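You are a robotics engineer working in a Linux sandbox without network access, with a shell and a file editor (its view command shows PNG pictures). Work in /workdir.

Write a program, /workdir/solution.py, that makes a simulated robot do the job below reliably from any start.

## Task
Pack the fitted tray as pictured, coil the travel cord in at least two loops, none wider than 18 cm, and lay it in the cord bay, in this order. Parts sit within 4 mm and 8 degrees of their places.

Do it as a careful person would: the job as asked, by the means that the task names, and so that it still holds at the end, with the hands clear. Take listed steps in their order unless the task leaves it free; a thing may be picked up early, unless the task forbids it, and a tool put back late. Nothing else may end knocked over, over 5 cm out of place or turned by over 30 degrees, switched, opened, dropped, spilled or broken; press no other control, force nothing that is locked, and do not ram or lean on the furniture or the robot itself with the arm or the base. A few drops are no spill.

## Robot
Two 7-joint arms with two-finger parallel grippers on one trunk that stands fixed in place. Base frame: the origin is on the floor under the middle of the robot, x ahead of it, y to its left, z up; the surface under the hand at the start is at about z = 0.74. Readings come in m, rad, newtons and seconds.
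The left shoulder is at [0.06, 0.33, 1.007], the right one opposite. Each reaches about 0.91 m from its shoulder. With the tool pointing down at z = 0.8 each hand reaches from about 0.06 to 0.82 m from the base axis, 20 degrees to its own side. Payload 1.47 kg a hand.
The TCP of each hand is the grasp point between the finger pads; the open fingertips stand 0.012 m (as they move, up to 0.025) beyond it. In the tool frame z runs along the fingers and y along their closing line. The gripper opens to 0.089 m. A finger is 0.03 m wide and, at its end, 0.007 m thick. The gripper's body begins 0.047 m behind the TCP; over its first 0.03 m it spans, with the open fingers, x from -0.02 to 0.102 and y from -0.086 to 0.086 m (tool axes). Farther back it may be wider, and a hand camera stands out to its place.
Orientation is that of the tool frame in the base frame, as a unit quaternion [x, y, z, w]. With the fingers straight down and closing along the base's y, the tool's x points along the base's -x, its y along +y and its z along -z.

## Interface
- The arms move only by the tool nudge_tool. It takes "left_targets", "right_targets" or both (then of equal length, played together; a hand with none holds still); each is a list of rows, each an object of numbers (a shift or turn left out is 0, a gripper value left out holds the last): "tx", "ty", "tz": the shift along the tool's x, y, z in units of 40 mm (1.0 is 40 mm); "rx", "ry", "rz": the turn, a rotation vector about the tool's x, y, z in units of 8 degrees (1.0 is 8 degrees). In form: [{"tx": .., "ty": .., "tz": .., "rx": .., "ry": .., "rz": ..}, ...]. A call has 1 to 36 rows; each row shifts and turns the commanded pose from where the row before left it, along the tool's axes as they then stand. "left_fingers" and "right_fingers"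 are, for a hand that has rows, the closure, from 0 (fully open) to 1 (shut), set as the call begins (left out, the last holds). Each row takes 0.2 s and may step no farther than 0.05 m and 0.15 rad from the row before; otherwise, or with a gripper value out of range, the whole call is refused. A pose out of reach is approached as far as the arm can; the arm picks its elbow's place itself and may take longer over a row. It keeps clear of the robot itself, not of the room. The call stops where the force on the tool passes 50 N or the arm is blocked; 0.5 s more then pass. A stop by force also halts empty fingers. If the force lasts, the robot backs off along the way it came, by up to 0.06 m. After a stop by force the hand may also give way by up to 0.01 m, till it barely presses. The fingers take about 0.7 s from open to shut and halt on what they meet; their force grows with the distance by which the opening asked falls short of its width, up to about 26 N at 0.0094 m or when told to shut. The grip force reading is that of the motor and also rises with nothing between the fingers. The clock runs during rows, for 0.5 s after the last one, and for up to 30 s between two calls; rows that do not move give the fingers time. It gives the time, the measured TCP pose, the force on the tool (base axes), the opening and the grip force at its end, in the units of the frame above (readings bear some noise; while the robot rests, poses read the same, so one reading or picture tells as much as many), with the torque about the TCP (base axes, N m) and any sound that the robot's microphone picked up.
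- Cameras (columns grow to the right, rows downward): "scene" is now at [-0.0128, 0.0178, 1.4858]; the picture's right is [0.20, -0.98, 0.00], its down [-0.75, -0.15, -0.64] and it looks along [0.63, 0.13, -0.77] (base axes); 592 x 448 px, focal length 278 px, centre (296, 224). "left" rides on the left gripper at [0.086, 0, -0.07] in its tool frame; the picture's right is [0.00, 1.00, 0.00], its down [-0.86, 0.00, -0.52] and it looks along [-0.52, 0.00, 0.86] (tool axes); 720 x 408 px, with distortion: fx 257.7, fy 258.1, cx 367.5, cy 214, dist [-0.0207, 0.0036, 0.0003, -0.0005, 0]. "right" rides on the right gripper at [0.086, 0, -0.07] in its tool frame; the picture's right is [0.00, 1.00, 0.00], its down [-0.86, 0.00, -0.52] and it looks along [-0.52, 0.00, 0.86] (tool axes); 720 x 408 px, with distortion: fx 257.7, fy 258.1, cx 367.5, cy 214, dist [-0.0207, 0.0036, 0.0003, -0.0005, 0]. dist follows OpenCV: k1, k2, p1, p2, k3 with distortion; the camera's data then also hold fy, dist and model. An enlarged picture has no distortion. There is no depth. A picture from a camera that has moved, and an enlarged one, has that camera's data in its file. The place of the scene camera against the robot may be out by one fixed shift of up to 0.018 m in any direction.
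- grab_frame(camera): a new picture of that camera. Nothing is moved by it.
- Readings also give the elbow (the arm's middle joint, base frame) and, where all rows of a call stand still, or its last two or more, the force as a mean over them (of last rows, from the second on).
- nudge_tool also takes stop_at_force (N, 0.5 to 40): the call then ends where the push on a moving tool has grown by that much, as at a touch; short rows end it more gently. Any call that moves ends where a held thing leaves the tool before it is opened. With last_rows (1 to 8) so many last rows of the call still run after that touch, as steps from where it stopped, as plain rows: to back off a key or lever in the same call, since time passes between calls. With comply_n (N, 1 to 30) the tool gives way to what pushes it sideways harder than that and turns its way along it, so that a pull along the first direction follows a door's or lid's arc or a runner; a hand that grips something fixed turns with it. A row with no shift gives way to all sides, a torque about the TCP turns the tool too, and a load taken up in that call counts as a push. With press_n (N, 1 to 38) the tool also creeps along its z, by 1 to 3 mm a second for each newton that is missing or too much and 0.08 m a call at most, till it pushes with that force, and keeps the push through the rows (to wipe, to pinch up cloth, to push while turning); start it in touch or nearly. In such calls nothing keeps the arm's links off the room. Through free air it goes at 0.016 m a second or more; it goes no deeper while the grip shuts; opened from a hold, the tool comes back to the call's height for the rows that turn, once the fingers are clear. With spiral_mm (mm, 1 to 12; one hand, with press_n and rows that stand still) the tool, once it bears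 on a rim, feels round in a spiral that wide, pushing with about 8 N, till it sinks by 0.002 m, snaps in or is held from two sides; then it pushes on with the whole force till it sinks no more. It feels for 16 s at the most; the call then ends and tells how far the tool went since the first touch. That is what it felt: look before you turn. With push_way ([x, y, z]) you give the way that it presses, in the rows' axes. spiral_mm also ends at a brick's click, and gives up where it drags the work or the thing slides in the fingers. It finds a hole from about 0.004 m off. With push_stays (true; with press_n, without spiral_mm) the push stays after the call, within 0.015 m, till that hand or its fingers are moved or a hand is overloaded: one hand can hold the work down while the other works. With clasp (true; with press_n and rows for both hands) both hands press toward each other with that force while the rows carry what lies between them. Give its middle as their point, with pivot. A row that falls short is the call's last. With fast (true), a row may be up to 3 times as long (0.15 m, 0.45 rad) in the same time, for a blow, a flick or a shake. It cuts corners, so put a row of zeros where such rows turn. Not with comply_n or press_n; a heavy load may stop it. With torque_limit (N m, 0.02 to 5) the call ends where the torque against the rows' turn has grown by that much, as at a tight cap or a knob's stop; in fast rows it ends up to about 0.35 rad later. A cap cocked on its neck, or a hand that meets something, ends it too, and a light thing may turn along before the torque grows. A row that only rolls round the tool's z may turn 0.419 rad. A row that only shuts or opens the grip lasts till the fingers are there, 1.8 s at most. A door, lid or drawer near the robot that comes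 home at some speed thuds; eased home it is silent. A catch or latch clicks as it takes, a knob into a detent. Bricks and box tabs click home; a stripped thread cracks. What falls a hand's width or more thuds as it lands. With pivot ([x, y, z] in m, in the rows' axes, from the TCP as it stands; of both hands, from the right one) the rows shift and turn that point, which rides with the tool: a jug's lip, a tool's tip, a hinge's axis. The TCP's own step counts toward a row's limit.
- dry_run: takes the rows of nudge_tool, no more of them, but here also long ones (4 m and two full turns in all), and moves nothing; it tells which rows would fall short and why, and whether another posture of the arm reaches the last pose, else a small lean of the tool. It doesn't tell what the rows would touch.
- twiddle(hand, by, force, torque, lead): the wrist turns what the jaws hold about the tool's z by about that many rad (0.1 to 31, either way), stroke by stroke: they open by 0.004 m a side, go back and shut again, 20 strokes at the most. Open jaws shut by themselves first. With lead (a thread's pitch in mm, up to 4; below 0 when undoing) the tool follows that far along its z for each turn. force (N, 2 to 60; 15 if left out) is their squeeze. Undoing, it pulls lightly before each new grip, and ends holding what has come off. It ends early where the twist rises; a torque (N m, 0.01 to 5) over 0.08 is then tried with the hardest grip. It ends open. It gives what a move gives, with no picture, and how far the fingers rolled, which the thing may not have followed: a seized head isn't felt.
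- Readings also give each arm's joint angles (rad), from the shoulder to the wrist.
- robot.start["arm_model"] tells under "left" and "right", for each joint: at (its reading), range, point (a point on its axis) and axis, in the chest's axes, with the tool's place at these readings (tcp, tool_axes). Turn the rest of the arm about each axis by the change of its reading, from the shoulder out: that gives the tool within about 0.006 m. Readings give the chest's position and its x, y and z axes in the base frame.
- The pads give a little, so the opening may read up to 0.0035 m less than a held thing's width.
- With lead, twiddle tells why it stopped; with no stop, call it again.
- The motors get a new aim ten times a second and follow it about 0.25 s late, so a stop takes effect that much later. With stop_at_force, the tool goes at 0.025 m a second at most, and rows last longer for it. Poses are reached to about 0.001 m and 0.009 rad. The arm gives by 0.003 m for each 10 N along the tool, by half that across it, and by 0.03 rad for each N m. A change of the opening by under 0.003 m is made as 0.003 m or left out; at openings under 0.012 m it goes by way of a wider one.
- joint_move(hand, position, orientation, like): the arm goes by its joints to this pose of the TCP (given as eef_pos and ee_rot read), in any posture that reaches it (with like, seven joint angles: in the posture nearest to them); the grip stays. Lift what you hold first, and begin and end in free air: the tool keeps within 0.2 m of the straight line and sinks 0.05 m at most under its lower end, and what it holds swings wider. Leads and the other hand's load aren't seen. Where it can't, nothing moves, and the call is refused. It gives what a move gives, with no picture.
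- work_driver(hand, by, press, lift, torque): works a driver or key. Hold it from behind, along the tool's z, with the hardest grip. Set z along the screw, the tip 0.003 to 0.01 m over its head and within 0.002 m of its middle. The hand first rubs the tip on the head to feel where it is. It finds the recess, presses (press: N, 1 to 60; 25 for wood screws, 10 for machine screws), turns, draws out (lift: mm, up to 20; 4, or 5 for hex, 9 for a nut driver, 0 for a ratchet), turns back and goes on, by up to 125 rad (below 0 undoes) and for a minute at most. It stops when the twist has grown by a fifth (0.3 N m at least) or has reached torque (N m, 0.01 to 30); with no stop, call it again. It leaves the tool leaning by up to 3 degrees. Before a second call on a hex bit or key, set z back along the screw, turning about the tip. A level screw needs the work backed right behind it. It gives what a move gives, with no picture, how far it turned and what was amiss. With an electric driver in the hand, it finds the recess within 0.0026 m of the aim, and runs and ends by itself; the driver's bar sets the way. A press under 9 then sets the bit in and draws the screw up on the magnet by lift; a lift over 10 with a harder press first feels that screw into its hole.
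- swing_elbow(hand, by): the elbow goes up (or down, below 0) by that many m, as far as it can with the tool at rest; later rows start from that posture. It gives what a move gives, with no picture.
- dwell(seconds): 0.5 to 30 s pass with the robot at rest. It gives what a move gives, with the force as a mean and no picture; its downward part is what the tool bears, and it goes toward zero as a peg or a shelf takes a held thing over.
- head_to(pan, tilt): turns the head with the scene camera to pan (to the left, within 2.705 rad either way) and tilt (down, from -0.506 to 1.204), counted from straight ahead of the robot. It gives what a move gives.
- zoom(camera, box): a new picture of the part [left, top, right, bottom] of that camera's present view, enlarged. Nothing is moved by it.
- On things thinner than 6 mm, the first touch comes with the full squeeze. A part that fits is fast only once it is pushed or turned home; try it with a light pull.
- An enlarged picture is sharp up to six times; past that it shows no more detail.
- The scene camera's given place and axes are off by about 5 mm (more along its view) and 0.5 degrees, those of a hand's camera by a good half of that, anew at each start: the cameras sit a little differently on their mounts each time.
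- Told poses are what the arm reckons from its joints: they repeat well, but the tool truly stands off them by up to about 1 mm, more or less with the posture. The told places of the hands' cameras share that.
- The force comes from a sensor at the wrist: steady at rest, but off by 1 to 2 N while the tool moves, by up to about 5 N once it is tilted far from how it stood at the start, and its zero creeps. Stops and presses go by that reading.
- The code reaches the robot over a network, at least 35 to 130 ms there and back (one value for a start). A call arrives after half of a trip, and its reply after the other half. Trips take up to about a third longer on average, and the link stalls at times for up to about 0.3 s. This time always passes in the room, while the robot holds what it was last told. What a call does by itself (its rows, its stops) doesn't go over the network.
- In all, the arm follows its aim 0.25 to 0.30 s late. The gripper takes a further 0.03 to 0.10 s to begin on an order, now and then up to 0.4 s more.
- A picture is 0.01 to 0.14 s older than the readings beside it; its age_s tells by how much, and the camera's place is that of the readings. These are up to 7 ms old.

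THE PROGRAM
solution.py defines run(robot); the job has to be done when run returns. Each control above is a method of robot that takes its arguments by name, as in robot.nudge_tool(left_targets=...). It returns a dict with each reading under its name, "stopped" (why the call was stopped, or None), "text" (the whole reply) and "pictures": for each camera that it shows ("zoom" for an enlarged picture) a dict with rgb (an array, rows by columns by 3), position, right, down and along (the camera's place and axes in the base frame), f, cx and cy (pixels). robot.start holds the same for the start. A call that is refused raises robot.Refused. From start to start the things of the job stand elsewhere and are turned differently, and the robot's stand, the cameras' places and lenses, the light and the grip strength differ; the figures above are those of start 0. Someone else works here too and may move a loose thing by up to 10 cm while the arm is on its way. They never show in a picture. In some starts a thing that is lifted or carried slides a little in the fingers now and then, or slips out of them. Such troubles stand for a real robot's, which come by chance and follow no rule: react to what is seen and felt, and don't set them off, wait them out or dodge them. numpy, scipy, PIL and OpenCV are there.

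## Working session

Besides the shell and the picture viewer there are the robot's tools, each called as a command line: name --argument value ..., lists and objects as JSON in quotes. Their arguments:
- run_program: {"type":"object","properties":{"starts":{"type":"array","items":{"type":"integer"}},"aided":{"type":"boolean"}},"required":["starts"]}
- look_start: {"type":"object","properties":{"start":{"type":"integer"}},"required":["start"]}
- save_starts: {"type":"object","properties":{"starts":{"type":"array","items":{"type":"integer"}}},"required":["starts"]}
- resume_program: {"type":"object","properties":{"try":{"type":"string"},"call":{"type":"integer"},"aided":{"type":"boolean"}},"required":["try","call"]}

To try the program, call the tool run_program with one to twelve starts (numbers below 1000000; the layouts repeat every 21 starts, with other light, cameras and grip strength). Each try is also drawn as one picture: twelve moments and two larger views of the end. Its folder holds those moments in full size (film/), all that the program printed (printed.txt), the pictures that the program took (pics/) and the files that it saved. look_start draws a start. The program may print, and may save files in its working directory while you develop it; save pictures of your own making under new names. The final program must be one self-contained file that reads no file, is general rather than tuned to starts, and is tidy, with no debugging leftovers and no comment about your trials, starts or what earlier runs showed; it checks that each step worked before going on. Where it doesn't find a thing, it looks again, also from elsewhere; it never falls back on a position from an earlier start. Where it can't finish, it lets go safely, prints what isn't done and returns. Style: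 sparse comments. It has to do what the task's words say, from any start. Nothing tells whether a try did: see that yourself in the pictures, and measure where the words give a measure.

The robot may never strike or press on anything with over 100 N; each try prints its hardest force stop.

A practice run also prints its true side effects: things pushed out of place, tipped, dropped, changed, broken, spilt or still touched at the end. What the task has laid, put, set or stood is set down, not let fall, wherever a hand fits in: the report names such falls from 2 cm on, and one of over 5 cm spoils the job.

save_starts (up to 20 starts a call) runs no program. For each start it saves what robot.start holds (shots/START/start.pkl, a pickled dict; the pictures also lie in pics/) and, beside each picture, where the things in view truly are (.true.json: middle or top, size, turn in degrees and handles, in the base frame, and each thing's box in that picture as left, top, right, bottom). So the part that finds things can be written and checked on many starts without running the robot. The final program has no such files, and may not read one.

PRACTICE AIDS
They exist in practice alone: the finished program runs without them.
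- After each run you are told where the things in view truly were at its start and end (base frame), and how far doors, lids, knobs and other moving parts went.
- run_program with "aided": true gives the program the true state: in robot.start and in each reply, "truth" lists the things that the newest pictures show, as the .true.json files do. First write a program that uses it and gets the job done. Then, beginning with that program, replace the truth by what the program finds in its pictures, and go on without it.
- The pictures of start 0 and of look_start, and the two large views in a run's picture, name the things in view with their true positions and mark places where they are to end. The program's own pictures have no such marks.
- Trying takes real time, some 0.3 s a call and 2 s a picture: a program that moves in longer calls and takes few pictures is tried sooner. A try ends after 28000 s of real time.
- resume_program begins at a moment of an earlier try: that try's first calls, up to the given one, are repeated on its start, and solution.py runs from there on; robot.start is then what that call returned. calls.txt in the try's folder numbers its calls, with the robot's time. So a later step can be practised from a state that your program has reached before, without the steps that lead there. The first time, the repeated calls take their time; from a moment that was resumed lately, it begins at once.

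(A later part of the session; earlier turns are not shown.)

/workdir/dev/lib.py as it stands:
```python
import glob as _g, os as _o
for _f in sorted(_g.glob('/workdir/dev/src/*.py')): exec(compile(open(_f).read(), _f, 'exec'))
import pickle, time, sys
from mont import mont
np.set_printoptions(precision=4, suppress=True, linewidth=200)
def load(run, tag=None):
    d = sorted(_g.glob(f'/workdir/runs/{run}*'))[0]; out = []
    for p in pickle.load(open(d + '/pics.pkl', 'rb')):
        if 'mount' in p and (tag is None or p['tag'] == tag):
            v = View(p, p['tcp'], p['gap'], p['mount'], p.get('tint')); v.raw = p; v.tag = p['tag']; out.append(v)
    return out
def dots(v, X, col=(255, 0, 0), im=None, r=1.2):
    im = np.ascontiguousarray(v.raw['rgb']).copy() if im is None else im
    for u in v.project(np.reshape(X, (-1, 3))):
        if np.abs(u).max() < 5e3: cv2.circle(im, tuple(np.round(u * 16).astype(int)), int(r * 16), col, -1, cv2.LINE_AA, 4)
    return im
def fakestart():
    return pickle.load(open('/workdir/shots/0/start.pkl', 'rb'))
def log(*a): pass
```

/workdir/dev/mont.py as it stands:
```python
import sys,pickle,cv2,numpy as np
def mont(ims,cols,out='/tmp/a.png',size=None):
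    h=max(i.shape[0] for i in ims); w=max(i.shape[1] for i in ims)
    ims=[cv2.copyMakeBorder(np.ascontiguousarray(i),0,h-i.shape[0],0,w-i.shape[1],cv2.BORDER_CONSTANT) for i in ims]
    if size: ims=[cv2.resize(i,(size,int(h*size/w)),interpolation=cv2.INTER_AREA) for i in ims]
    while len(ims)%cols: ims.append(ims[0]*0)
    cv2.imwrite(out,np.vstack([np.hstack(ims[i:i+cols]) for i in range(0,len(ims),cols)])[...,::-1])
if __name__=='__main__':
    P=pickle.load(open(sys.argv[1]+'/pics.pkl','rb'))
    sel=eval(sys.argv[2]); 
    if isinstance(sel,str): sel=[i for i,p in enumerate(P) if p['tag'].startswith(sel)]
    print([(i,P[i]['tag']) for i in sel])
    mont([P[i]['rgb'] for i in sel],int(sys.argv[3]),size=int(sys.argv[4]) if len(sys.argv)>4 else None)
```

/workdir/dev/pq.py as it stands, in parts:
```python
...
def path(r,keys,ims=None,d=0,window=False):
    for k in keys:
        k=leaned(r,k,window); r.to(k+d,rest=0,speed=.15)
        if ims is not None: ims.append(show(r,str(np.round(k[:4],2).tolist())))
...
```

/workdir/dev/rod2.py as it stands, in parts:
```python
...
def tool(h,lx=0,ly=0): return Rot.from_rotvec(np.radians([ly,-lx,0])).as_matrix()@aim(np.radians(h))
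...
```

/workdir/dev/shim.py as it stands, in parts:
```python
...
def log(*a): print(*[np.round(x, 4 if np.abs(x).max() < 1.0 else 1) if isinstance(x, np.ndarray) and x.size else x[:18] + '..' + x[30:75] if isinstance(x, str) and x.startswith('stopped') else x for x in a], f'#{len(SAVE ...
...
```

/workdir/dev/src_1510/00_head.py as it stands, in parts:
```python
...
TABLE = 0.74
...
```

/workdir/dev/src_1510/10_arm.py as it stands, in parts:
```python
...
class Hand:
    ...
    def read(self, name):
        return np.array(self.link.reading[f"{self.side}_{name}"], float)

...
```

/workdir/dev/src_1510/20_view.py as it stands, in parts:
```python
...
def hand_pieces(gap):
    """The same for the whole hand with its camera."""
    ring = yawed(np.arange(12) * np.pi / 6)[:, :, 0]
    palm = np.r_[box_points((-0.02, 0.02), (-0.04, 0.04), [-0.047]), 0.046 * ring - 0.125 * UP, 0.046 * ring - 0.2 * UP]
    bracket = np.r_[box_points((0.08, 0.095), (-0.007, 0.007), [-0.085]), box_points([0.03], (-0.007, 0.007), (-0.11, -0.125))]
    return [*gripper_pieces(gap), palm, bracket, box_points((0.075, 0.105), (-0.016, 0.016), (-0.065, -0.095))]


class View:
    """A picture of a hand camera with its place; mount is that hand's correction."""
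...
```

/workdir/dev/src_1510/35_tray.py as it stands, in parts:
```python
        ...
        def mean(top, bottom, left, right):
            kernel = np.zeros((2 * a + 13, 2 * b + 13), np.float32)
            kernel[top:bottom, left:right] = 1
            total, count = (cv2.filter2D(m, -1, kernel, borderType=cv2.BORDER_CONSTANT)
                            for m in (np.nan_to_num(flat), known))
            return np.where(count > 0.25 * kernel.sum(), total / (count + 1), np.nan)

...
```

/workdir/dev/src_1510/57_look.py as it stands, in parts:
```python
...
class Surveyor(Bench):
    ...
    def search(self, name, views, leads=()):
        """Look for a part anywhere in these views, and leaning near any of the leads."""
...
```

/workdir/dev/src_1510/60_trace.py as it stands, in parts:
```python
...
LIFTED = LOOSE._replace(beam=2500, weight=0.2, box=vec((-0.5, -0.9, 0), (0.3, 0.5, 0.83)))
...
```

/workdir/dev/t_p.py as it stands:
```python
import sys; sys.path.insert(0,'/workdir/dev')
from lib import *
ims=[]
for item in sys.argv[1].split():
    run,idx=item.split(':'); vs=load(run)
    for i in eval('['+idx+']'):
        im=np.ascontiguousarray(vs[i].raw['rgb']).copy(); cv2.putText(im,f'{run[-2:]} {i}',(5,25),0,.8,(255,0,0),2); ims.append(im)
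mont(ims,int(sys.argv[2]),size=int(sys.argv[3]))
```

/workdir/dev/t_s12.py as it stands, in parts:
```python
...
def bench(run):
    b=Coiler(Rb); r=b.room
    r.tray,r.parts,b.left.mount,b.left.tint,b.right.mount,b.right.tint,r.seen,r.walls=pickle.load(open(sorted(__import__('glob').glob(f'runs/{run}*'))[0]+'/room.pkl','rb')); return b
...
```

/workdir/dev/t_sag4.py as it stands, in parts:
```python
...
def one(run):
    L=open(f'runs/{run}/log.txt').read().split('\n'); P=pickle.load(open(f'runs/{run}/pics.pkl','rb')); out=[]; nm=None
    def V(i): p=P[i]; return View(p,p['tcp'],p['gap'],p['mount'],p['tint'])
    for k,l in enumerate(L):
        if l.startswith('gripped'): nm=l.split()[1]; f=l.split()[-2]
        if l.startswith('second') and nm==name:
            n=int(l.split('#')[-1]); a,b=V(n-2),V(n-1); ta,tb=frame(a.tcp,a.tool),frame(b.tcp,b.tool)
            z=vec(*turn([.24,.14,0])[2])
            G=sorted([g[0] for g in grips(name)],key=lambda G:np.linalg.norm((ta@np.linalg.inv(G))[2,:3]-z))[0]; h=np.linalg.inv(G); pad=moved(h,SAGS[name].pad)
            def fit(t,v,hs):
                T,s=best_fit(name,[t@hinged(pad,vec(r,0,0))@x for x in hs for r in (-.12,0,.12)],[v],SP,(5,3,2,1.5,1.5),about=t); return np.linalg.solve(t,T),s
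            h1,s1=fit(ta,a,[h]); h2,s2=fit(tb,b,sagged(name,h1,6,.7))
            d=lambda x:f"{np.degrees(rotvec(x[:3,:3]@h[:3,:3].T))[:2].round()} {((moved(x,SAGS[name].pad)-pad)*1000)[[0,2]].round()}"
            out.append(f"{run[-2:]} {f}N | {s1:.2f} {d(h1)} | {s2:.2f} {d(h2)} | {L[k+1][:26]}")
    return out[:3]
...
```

View /tmp/a.png

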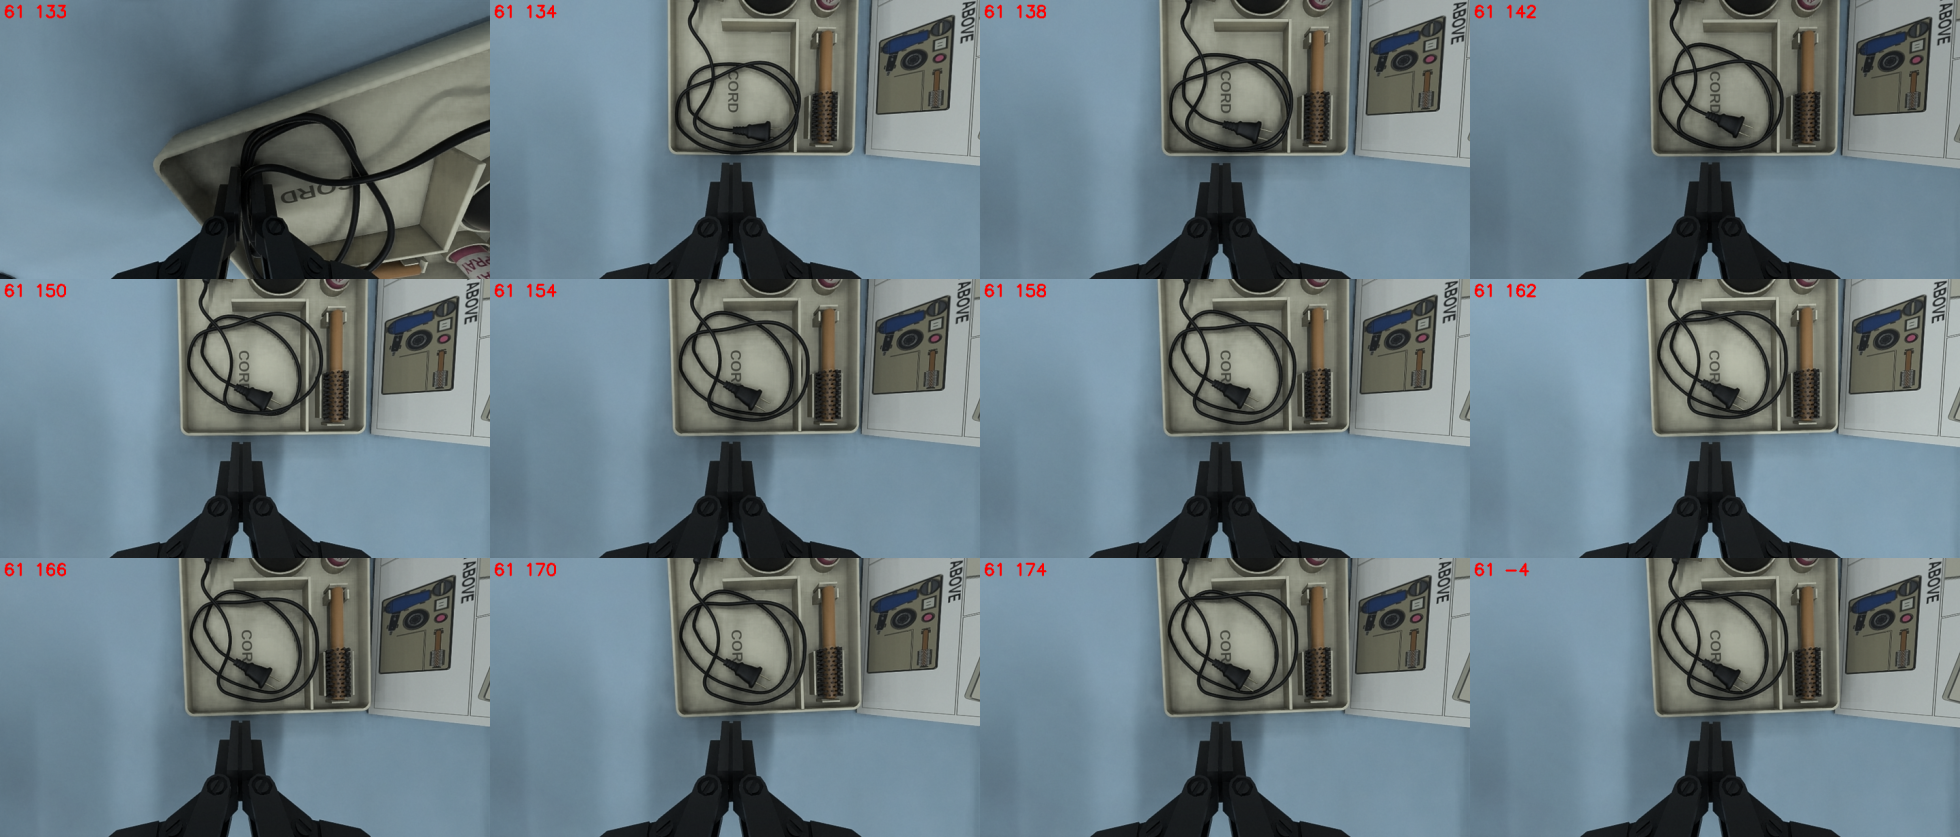

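```bash
cd /workdir && cat > dev/t_rg2.py <<'E'
import sys,glob,re
for d in sorted(sum([glob.glob(f'runs/{r}_*') for r in sys.argv[1].split()],[]),key=lambda d:(d[-2:],d)):
    L=open(d+'/log.txt').read().split('\n')
    i=next((i for i,l in enumerate(L) if l.startswith('straddle')),None)
    if i is None: continue
    j=next(j for j in range(i,len(L)) if L[j].startswith('lead ') )
    g=[float(l.split()[1]) for l in L[i:j] if l.startswith('pinch')]
    lo=[re.sub(r'\s+',' ',re.sub(r'\.\d*|#\d+|lower|,| 78\d| 77\d','',l)) for l in L[:i] if l.startswith('lower')]
    c=next((l for l in L[j:] if l.startswith('coiled')),'')
    m=re.search(r'turns (\S+) \[(.*?)\] z (\S+).*out (\S+) (\d+)',c)
    print(d[5:8],d[-2:],'BAD' if min(g)>.0053 else '   ',*lo,'|',re.sub(r'\s+',' ',L[j][5:36]),'|',*(m.groups() if m else ()))
E
python3 dev/t_rg2.py "057 059 063 064"; head -5 runs/064_start61/calls.txt; sed -n 520,524p runs/064_start61/calls.txt
```

```text
059 20      [-222 -85 184] [[60 -23 25] [31 -18 32]]   [-221 -67 184] [[29 0 23] [2 0 36]]  | [30.1 3.1 17.1] 17 0.041 0.004 | 2.32 0.1545 0.1438 0.759 0.002 12
063 37 BAD  [-225 -85 184] [[56 -25 25] [27 -19 31]]   [-225 -67 184] [[31 0 25] [3 0 34]]  | [30.7 6.8 16.9] 16 0.048 0.008 | 2.22 0.1616 0.1484 0.763 0.0237 72
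064 37      [-220 -87 184] [[61 -21 24] [32 -16 31]]   [-219 -69 184] [[30 -1 25] [2 0 35]]  | [33.5 6.9 19. ] 16 0.041 0.004 | 2.26 0.1505 0.1481 0.761 0.0086 12
063 43      [-220 -85 184] [[62 -22 23] [33 -18 29]]   [-218 -67 184] [[32 1 22] [4 0 33]]  | [28.6 1.4 18.2] 17 0.041 0.004 | 2.29 0.1456 0.1624 0.764 0.0146 66
064 43      [-220 -85 185 ] [[61 -22 24] [32 -18 30]]   [-217 -67 185 ] [[31 1 21] [4 0 34]]  | [27.7 2.9 20. ] 17 0.041 0.004 | 2.28 0.1428 0.1632 0.752 0.0 0
063 44      [-224 -86 184] [[57 -24 23] [28 -17 30]]   [-221 -69 184] [[32 0 24] [5 1 36]]  | [28.3 1.9 19.3] 17 0.039 0.004 | 2.31 0.1482 0.146  0.765 0.0093 64
064 44 BAD  [-223 -84 185 ] [[57 -26 24] [29 -21 31]]   [-223 -64 185 ] [[30 0 24] [2 -1 34]]  | [30.8 58.4 73.4] 19 0.03 0.0073 | 2.29 0.1424 0.1625 0.761 0.0085 38
059 45 BAD  [-221 -83 185] [[60 -24 23] [31 -20 29]]   [-212 -65 185] [[38 2 22] [10 1 34]]  | [27.8 49.7 34.6] 17 0.054 0.008 | 2.28 0.1572 0.1619 0.765 0.0213 80
063 45 BAD  [-221 -86 184] [[61 -21 25] [32 -17 31]]   [-218 -68 184] [[32 0 26] [4 0 36]]  | [28. 3. 13.2] 16 0.05 0.008  | 2.25 0.1757 0.1497 0.761 0.0196 80
064 45 BAD  [-219 -82 184] [[64 -25 22] [35 -22 28]]   [-215 -65 184] [[32 3 26] [4 0 36]]  | [30.8 7.6 15.9] 15 0.046 0.008 | 2.29 0.1708 0.1489 0.757 0.0252 80
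063 46      [-223 -84 184] [[59 -24 27] [30 -20 33]]   [-222 -66 184] [[31 1 26] [2 0 36]]  | [27.7 6.4 23.8] 17 0.035 0.004 | 2.29 0.1616 0.141  0.753 0.0005 78
064 46      [-221 -84 184] [[61 -24 24] [32 -20 31]]   [-219 -66 184] [[31 0 24] [3 0 36]]  | [26.7 4.4 21.5] 17 0.041 0.004 | 2.26 0.1581 0.144  0.751 0.0 0
063 50      [-221 -85 184] [[62 -22 24] [33 -18 31]]   [-216 -67 184] [[33 0 22] [6 -1 35]]  | [25.9 1.1 17.5] 17 0.043 0.004 | 2.32 0.1357 0.158  0.764 0.0137 67
064 50      [-213 -92 184] [[69 -15 22] [40 -11 30]]   [-212 -74 184] [[32 8 27] [3 1 27]]  | [32. 10.5 35. ] 15 0.03 0.0083 | 2.33 0.1677 0.1575 0.761 0.0128 81
063 52      [-222 -88 184] [[59 -22 26] [30 -16 32]]   [-221 -70 184] [[31 -1 24] [3 0 34]]  | [25.9 2.4 18.9] 17 0.043 0.004 | 2.25 0.1585 0.1381 0.76 0.0098 13
064 52      [-224 -87 184] [[57 -24 26] [29 -17 32]]   [-222 -69 184] [[31 0 22] [4 0 34]]  | [27.2 4.3 21.3] 17 0.043 0.004 | 2.29 0.1481 0.1507 0.754 0.0065 12
059 54      [-224 -85 184] [[59 -23 23] [30 -18 30]]   [-222 -67 184] [[31 0 25] [3 0 35]]  | [31.8 2.6 16.3] 17 0.044 0.004 | 2.29 0.1584 0.1432 0.754 0.0001 78
063 54 BAD  [-222 -86 185] [[61 -21 22] [32 -18 29]]   [-212 -68 185] [[38 0 18] [11 0 31]]  | [28.5 48.6 38.4] 17 0.05 0.0075 | 2.31 0.1602 0.1591 0.762 0.0199 109
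064 54      [-221 -85 184] [[61 -22 24] [32 -18 30]]   [-215 -68 184] [[32 2 24] [7 1 41]]  | [ 36.3 -25.1 -15.8] 19 0.048 0. | 2.19 0.1816 0.1694 0.763 0.0397 106
059 55      [-225 -80 185] [[58 -26 27] [28 -23 33]]   [-219 -61 185] [[36 0 22] [9 -1 35]]  | [33.1 7.2 26.9] 16 0.036 0.004 | 2.25 0.153  0.1595 0.755 0.0064 13
059 61      [-226 -85 185] [[55 -25 27] [26 -18 33]]   [-221 -67 185] [[35 1 24] [6 0 34]]  | [33.3 3.4 19.9] 17 0.038 0.004 | 2.22 0.1446 0.1552 0.758 0.0098 13
063 61      [-220 -85 187] [[63 -22 24] [34 -18 30]]   [-220 -67 187] [[31 0 26] [2 -1 36]]  | [29.7 2.1 20.3] 17 0.039 0.004 | 2.31 0.1365 0.1583 0.763 0.0171 109
064 61 BAD  [-227 -83 185] [[56 -27 24] [27 -23 31]]   [-221 -64 185] [[34 0 20] [7 0 33]]  | [32. 27. 45.1] 17 0.043 0.007 | 2.29 0.1594 0.1658 0.764 0.0047 35
059 63 BAD  [-226 -84 185] [[56 -25 24] [27 -21 31]]   [-221 -67 185] [[34 0 23] [7 1 36]]  | [26.9 21.6 42. ] 17 0.043 0.007 | 2.26 0.1737 0.167  0.769 0.041 75
063 63 BAD  [-225 -88 184] [[55 -23 26] [27 -16 33]]   [-219 -71 184] [[36 0 25] [7 1 35]]  | [30.7 4.4 13.7] 16 0.048 0.008 | 2.26 0.1458 0.156  0.755 0.0 0
064 63 BAD  [-215 -89 185 ] [[66 -17 25] [37 -14 31]]   [-215 -73 185 ] [[31 2 30] [2 0 36]]  | [33.3 11.5 39.2] 15 0.027 0.008 |
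059 64      [-223 -88 185 ] [[58 -23 25] [30 -17 32]]   [-219 -69 185 ] [[32 0 22] [5 0 35]]  | [27.7 2.4 20.7] 17 0.04 0.0044 | 2.26 0.1577 0.142  0.753 0.0006 78
059 65      [-223 -83 184] [[60 -24 25] [31 -21 32]]   [-222 -65 184] [[31 0 25] [3 0 35]]  | [28.6 2.8 20.1] 17 0.039 0.004 | 2.28 0.162  0.1401 0.752 0.0006 78
059 66      [-222 -85 185 ] [[59 -24 25] [30 -19 31]]   [-221 -67 185 ] [[30 -3 23] [3 0 35]]  | [32.8 2.3 16.5] 16 0.046 0.004 | 2.32 0.1469 0.1536 0.759 0.0029 13
059 67      [-225 -80 184] [[57 -27 25] [28 -23 31]]   [-223 -61 184] [[30 -3 24] [3 -2 36]]  | [29.6 3.7 19.5] 17 0.041 0.004 | 2.28 0.1552 0.1465 0.753 0.0 0
064 67      [-224 -87 184] [[58 -22 26] [29 -16 33]]   [-219 -70 184] [[32 -1 22] [5 0 35]]  | [26.5 2.5 20.7] 17 0.039 0.004 | 2.29 0.1473 0.1512 0.758 0.005 13
059 68      [-225 -85 185] [[57 -22 25] [28 -19 31]]   [-222 -67 185] [[33 1 23] [5 0 33]]  | [30.8 1.1 19.3] 17 0.042 0.004 | 2.29 0.1487 0.1579 0.751 0.0 0
059 69      [-222 -86 185 ] [[60 -22 25] [31 -17 31]]   [-218 -68 185 ] [[33 0 20] [5 0 32]]  | [34.3 6.6 22.1] 16 0.04 0.0044 | 2.29 0.1485 0.1482 0.753 0.0 0
063 69      [-222 -84 185 ] [[60 -26 23] [31 -20 30]]   [-222 -67 185 ] [[30 0 23] [1 1 33]]  | [32.9 5. 21.5] 16 0.04 0.0044 | 2.32 0.1555 0.1395 0.766 0.0076 99
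064 69      [-223 -86 185 ] [[59 -22 26] [30 -17 33]]   [-220 -68 185 ] [[33 1 22] [5 0 32]]  | [31.8 4.6 20.6] 16 0.041 0.004 | 2.29 0.1579 0.1388 0.752 0.0 0
1 3.5 s joint_move
2 8.2 s joint_move
3 8.3 s zoom
4 12.8 s joint_move
5 12.9 s zoom
520 941.0 s nudge_tool
521 942.0 s nudge_tool
522 943.5 s nudge_tool
523 945.1 s nudge_tool
524 946.5 s nudge_tool
```

```bash
cd /workdir && cat > dev/t_rg3.py <<'E'
import sys,glob,re; sys.path.insert(0,'/workdir/dev')
from lib import *
ims=[]
for it in sys.argv[1].split():
    d='runs/%s_start%s'%tuple(it.split('_'))
    L=open(d+'/log.txt').read().split('\n')
    i=next((i for i,l in enumerate(L) if l.startswith('straddle')),None)
    n=int(L[i].split('#')[1])
    P=pickle.load(open(d+'/pics.pkl','rb'))
    for k in (n-4,n-2,n-1):
        im=np.ascontiguousarray(P[k]['rgb']); h,w=im.shape[:2]
        im=im[int(h*.25):,int(w*.35):int(w*.9)] if k!=n-3 and (n-k)%2==0 else im[int(h*.25):,int(w*.35):int(w*.9)]
        im=np.clip(im.astype(float)*2.0-10,0,255).astype(np.uint8).copy()
        cv2.putText(im,f'{it} {k}',(5,25),0,.8,(255,0,0),2); ims.append(im)
mont(ims,6,size=325)
E
python3 dev/t_rg3.py "064_46 064_43 064_69 063_52 063_37 063_45 063_63 064_45 059_63 064_61"
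```

```text
(no output)
```

View /tmp/a.png

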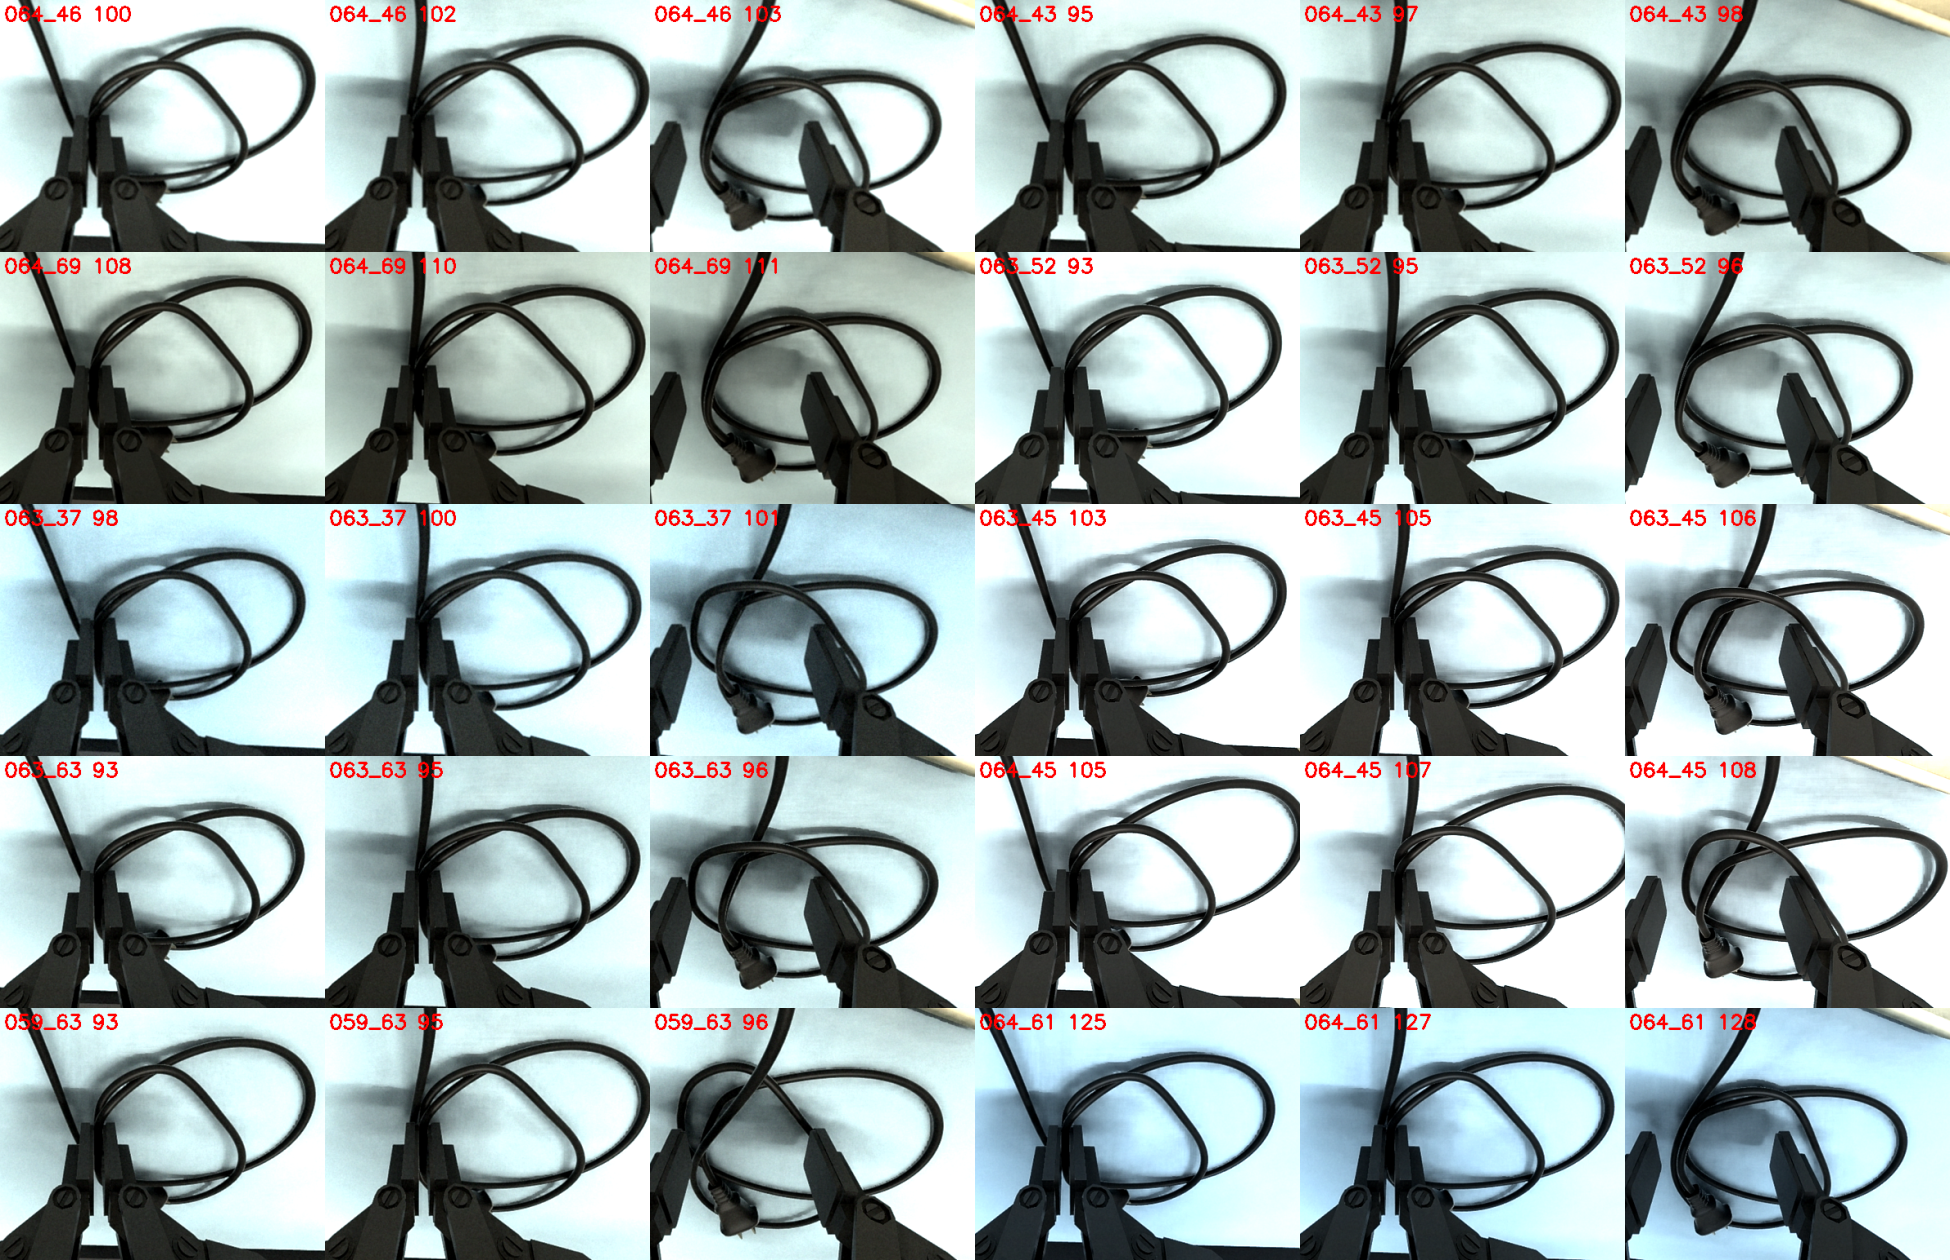

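```bash
cd /workdir && grep -E '^(coiled|tuck|draw)' runs/064_start45/log.txt | cut -c1-130 | tail -12; python3 dev/t_p.py "064_start45:113,114,118,122,126,130,138,-4 064_start54:113,114,118,122,126,130,146,-4" 4 490
```

```text
tuck [ 0.1 -0.1  0.8 88.4] 0.026 [ 0.2805  0.2568 -0.4437] 0.0032 #130
coiled? 0.85 0.47 turns 2.21 [0.1929 0.146 ] z 0.755 0.772 [-0.0807 -0.1276  0.7495] out 0.0238 79 #134
draw [-0.043 -0.122] [-0.0518 -0.034 ] 0.0011 None #134
coiled? 0.85 0.44 turns 2.18 [0.1776 0.1563] z 0.757 0.79 [-0.0786 -0.1277  0.7465] out 0.0264 79 #138
tuck [ 0.1 -0.1  0.8 87.9] 0.026 [-0.1302  0.0827 -0.5479] 0.0036 #138
coiled? 0.87 0.54 turns 2.16 [0.1974 0.1456] z 0.756 0.774 [-0.0898 -0.1199  0.7472] out 0.0233 78 #142
draw [-0.043 -0.122] [-0.0514 -0.034 ] 0.0012 None #142
coiled? 0.86 0.43 turns 2.16 [0.1962 0.1434] z 0.758 0.779 [-0.0809 -0.1245  0.7482] out 0.028 78 #146
tuck [ 0.1 -0.1  0.8 87.5] 0.026 [0.  0.1 2.2] 0.0 #146
coiled? 0.86 0.44 turns 2.16 [0.1965 0.1462] z 0.756 0.777 [-0.0857 -0.1129  0.7462] out 0.0273 80 #150
draw [-0.035 -0.122] [-0.054 -0.034] 0.0014 None #150
coiled? 0.86 0.45 turns 2.12 [0.1796 0.1575] z 0.758 0.787 [-0.0879 -0.1218  0.7481] out 0.0254 80 #154
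```

View /tmp/a.png

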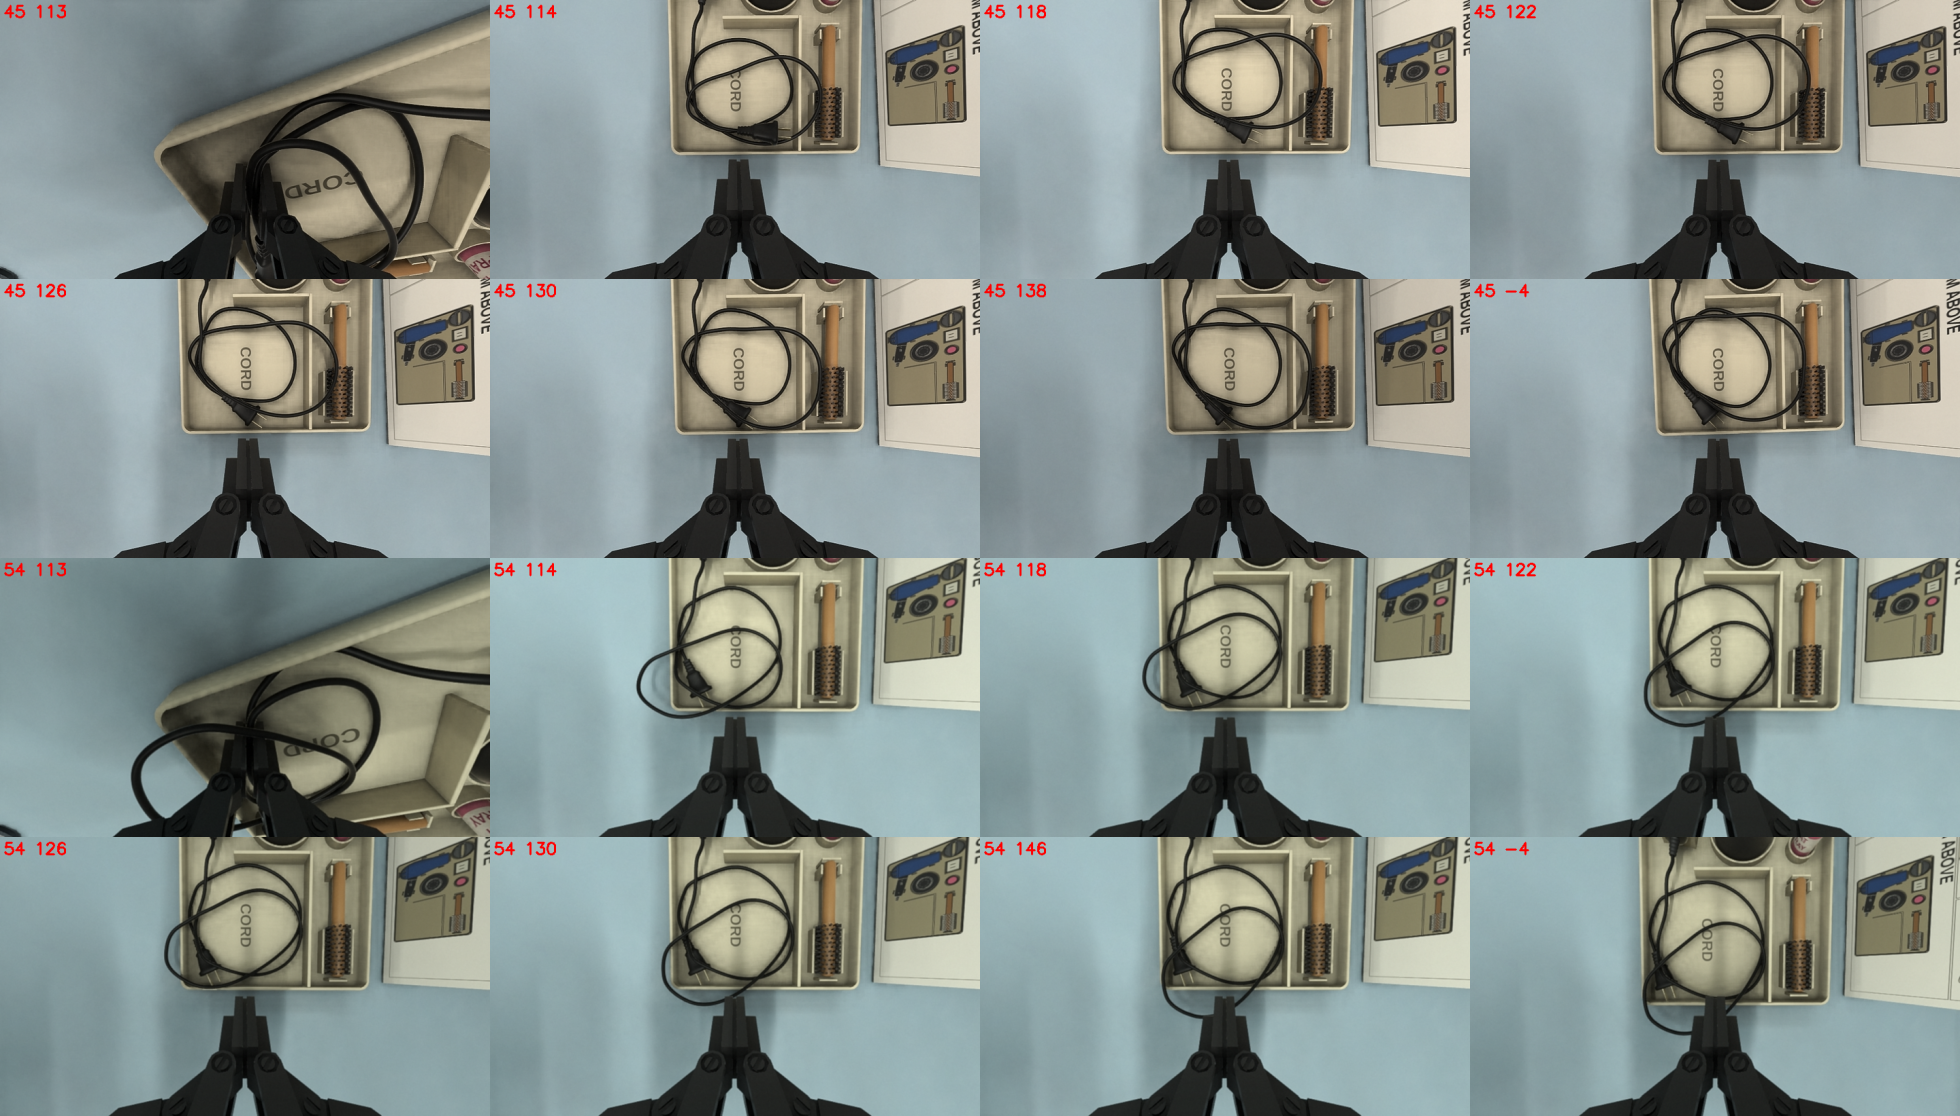

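```bash
cd /workdir && cat dev/t_hl.py dev/t_s12.py dev/lib.py dev/src/60_trace.py; ls runs | sed 's/_start.*//' | uniq -c | tail -18
```

```text
from t_s12 import *
import glob, multiprocessing as mp
def one(c):
    run,i=c; b=bench(run); V=load(run,'w') if i>=0 else load(run,'low'); i=abs(i)
    if len(V)<i+2: return None
    l,r=V[i],V[i+1]; cord,sup=b.line([l,r],LIFTED,LEAD+.01,[[r.tcp+p@r.tool.T for p in hand_pieces(r.gap)],[]]); t=(cord-r.tcp)@r.tool; k=np.abs(t[:,0]-.03).argmin()
    ims=[cv2.resize(dots(v,cord,r=2.5)[:,100:620],(208,164),interpolation=cv2.INTER_AREA) for v in (l,r)]; cv2.putText(ims[0],f'{run[-2:]}:{i}',(3,14),0,.5,(255,255,0),1)
    return f'{run[-11:]} {i} gap {r.gap} z {r.tcp[2]:.3f} sup {sup.mean():.2f} k {k} at {(t[k]*1000).round()} end {(t[-1]*1000).round()}',np.hstack(ims)
cases=[(r.split('/')[-1],i) for p in sys.argv[1].split(',') for r in sorted(glob.glob(f'runs/{p}*')) for i in eval(sys.argv[2])]
R=[r for r in mp.Pool(2).map(one,cases) if r]; print('\n'.join(r[0] for r in R)); ims=[r[1] for r in R]; c=min(4,len(ims))
while len(ims)%c: ims.append(ims[0]*0)
cv2.imwrite('/tmp/a.png',np.vstack([np.hstack(ims[i:i+c]) for i in range(0,len(ims),c)])[...,::-1])
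from lib import *
class Rb: start=fakestart()
def bench(run):
    b=Coiler(Rb); r=b.room
    r.tray,r.parts,b.left.mount,b.left.tint,b.right.mount,b.right.tint,r.seen,r.walls=pickle.load(open(sorted(__import__('glob').glob(f'runs/{run}*'))[0]+'/room.pkl','rb')); return b
if __name__=='__main__':
    b=bench('051_start12'); V=load('051_start12'); vs=V[8:12]
    for v in V: v.place(b.right.mount); v.tint=b.right.tint
    sp=b.spots(vs); d=np.linalg.norm(sp[:,:2]-[.4576,-.3988],axis=1); print(len(sp),d.min())
    for vs in (V[8:12],V[43:47],V[87:91]):
        T,s=find('adapter',vs,sp[d<.03]); print(T[:3,3],s,likeness('adapter',T,vs))
        print([g[:2,3].round(3).tolist() for g in guesses('adapter',vs,sp,[frame(0,yawed(y)) for y in np.arange(0,np.pi,np.pi/8)],12)])
    ims=[dots(v,np.concatenate(placed('adapter',T))[::7]) for v in V[8:12]]
    cv2.imwrite('/tmp/a.png',np.vstack([np.hstack(ims[:2]),np.hstack(ims[2:])])[...,::-1])
import glob as _g, os as _o
for _f in sorted(_g.glob('/workdir/dev/src/*.py')): exec(compile(open(_f).read(), _f, 'exec'))
import pickle, time, sys
from mont import mont
np.set_printoptions(precision=4, suppress=True, linewidth=200)
def load(run, tag=None):
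    d = sorted(_g.glob(f'/workdir/runs/{run}*'))[0]; out = []
    for p in pickle.load(open(d + '/pics.pkl', 'rb')):
        if 'mount' in p and (tag is None or p['tag'] == tag):
            v = View(p, p['tcp'], p['gap'], p['mount'], p.get('tint')); v.raw = p; v.tag = p['tag']; out.append(v)
    return out
def dots(v, X, col=(255, 0, 0), im=None, r=1.2):
    im = np.ascontiguousarray(v.raw['rgb']).copy() if im is None else im
    for u in v.project(np.reshape(X, (-1, 3))):
        if np.abs(u).max() < 5e3: cv2.circle(im, tuple(np.round(u * 16).astype(int)), int(r * 16), col, -1, cv2.LINE_AA, 4)
    return im
def fakestart():
    return pickle.load(open('/workdir/shots/0/start.pkl', 'rb'))
def log(*a): pass
# ---------------------------------------------------------------- tracing the cord

CORD_LENGTH = 1.10
CORD_STEP = 0.01
UNSEEN = 0.45
# A search's breadth and grain, the usual bend, the price of height, the grey that counts as black,
# the worth of a broad black patch, and its box in the tray's frame.
Search = collections.namedtuple("Search", "beam grain curl weight dark patch box")
LOOSE = Search(1200, vec(2, 2, 3, 150, 150) / 1000, 0, 3.5, 0.36, UNSEEN, vec((-0.5, -0.9, 0), (0.3, 0.5, 0.79)))
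LIFTED = LOOSE._replace(beam=2500, weight=0.2, box=vec((-0.5, -0.9, 0), (0.3, 0.5, 0.83)))
COILED = Search(3000, vec(2.5, 2.5, 5, 180, 300) / 1000, 0.15, 2.0, 0.3, 0.6, vec((-0.16, -0.22, 0), (0.065, 0.01, 0.8)))


def cord_evidence(view, search, hidden):
    """Per pixel: 1 on thin black lines, about a half where it cannot be told, else 0."""
    grey = view.rgb.mean(2)
    width = view.f * 0.005 / max(view.p[2] - FLOOR, 0.1)
    ground = cv2.morphologyEx(grey, cv2.MORPH_CLOSE, disc(2.2 * width))
    black = np.clip(2 - grey / np.median(grey) / search.dark, 0, 1)
    thin = np.clip((0.85 - grey / (ground + 1)) / 0.45, 0, 1)
    evidence = black * np.maximum(thin, search.patch)
    evidence[view.gripper() | view.cover(hidden)] = UNSEEN
    return cv2.GaussianBlur(evidence.astype(np.float32), (0, 0), 0.25 * width)


def doubt(seen):
    return 3 * ((1 - seen) ** 2).mean(0)


def trace_cord(views, maps, root, way, tray, search, length):
    """The cord's middle line from its root on, by a beam search over all views; with its support."""
    beam = search.beam
    widths = [view.f * 0.0035 / (view.p[2] - FLOOR) for view in views]
    bends = np.array(list(itertools.product(np.arange(-4, 5) * 0.09, np.arange(-2, 3) * 0.11)))
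    shifts = box_points(*[np.arange(-3, 4) * 0.002] * 3)
    paths = (root + shifts)[:, None]
    angles = np.tile([heading(way), np.arcsin(way[2])], (len(paths), 1))
    last, cost, support = np.zeros((len(paths), 2)), 2e4 * (shifts ** 2).sum(1), np.zeros((len(paths), 0))
    for n in range(int(round(length / CORD_STEP))):
        odd = bends - [search.curl * (n > 12), 0]
        a = angles[:, None] + bends
        step = CORD_STEP * np.stack([np.cos(a[..., 0]) * np.cos(a[..., 1]),
                                     np.sin(a[..., 0]) * np.cos(a[..., 1]), np.sin(a[..., 1])], -1)
        ends = paths[:, -1, None] + step
        seen = np.array([sample(m, v.project(np.stack([ends, ends - step / 2])), UNSEEN).mean(0)
                         for m, v in zip(maps, views)])
        at = to_tray(tray, ends)
        height = at[..., 2] - np.where((np.abs(at[..., :2]) < TRAY_HALF).all(-1), FLOOR, TABLE) - 0.0025
        prior = (cost[:, None] + 2 * ((odd ** 2).sum(1) + ((bends - last[:, None]) ** 2).sum(-1))
                 + search.weight * np.abs(height) + 150 * np.maximum(-0.002 - height, 0)
                 + 100 * np.abs(at - np.clip(at, *search.box)).sum(-1))
        picks = np.argsort((prior + doubt(seen)).ravel())[:8 * beam]
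        cells = np.c_[ends.reshape(-1, 3)[picks], a.reshape(-1, 2)[picks]] / search.grain
        picks = picks[np.sort(np.unique(cells.round() @ 1009.0 ** np.arange(5), return_index=True)[1])]
        i, j = np.unravel_index(picks[:3 * beam], prior.shape)
        seen = seen[:, i, j]
        if paths.shape[1] > 12:
            for k, view in enumerate(views):  # pixels that the path already explains count less
                old, new = view.project(paths[:, :-10]), view.project(ends[i, j])[:, None]
                near = np.clip(((old[i] - new) ** 2).sum(-1).argmin(1), 1, old.shape[1] - 2)
                along, off = unit(old[i, near + 1] - old[i, near - 1]), new[:, 0] - old[i, near]
                off -= along * np.clip((off * along).sum(1), -2 * widths[k], 2 * widths[k])[:, None]
                seen[k] *= np.clip(np.linalg.norm(off, axis=1) / widths[k], 0.55, 1)
        total = prior[i, j] + doubt(seen)
        keep = np.argsort(total)[:beam]
        i, j, cost = i[keep], j[keep], total[keep]
        paths, angles, last = np.concatenate([paths[i], ends[i, j, None]], 1), a[i, j], bends[j]
        support = np.c_[support[i], seen.mean(0)[keep]]
    return paths[0], support[0]


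def headings(cord):
    return np.degrees(np.unwrap(heading(np.gradient(cord, axis=0))))


def loop_widths(cord):
    """The widths of the whole turns that the cord makes round its middle, counted back from its end."""
    angle = np.unwrap(heading(cord - cord[len(cord) // 5:].mean(0)))
    turns = np.abs(angle - angle[-1]) // (2 * np.pi)
    loops = [cord[turns == n, :2] for n in range(int(turns.max()))]
    return [np.linalg.norm(loop[:, None] - loop, axis=2).max() for loop in loops]


      1 047
      4 048
      1 049
      1 050
     12 051
      1 052
      1 053
      1 054
     12 055
     12 056
     12 057
     10 058
     12 059
      1 060
      1 061
      1 062
     12 063
     12 064
```

```bash
cd /workdir && cat > dev/t_hl2.py <<'E'
from t_s12 import *
import glob, re, multiprocessing as mp
def one(c):
    run,n,line=c; b=bench(run); P=pickle.load(open(f'runs/{run}/pics.pkl','rb'))
    l,r=[View(p,p['tcp'],p['gap'],p['mount'],p.get('tint')) for p in P[n-2:n]]
    out=[]
    for L in (.13,.15):
        cord,sup=b.line([l,r],LIFTED,L,[[r.tcp+p@r.tool.T for p in hand_pieces(r.gap)],[]]); t=(cord-r.tcp)@r.tool
        out.append(f'sup {sup.mean():.2f} z {((cord[[9,11,-1],2]-TABLE)*1000).round()} end {(t[-1]*1000).round()}')
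    return f'{run[:3]}_{run[-2:]} {n} g{r.gap*1e4:.0f} | '+' | '.join(out)+' | '+re.sub(r'\s+',' ',line[5:34])
cases=[]
for p in sys.argv[1].split():
    for d in sorted(glob.glob(f'runs/{p}*')):
        try: L=[l for l in open(d+'/log.txt') if l.startswith('lead ')]
        except: continue
        cases+=[(d[5:],int(l.split('#')[1]),l) for l in L[:4]]
print('\n'.join(mp.Pool(2).map(one,cases)))
E
cd dev; nproc; cd ..; time PYTHONPATH= python3 dev/t_hl2.py "064 059_start45 059_start63 063_start54 057_start44 057_start45 063_start46"
```

```text
2Traceback (most recent call last):
  File "/workdir/dev/t_hl2.py", line 1, in <module>
    from t_s12 import *
  File "/workdir/dev/t_s12.py", line 1, in <module>
    from lib import *
  File "/workdir/dev/lib.py", line 2, in <module>
    for _f in sorted(_g.glob('/workdir/dev/src/*.py')): exec(compile(open(_f).read(), _f, 'exec'))
                                                        ~~~~^^^^^^^^^^^^^^^^^^^^^^^^^^^^^^^^^^^^^^
  File "/workdir/dev/src/00_head.py", line 6, in <module>
    import cv2
ModuleNotFoundError: No module named 'cv2'

real	0m0.038s
user	0m0.032s
sys	0m0.004s
```

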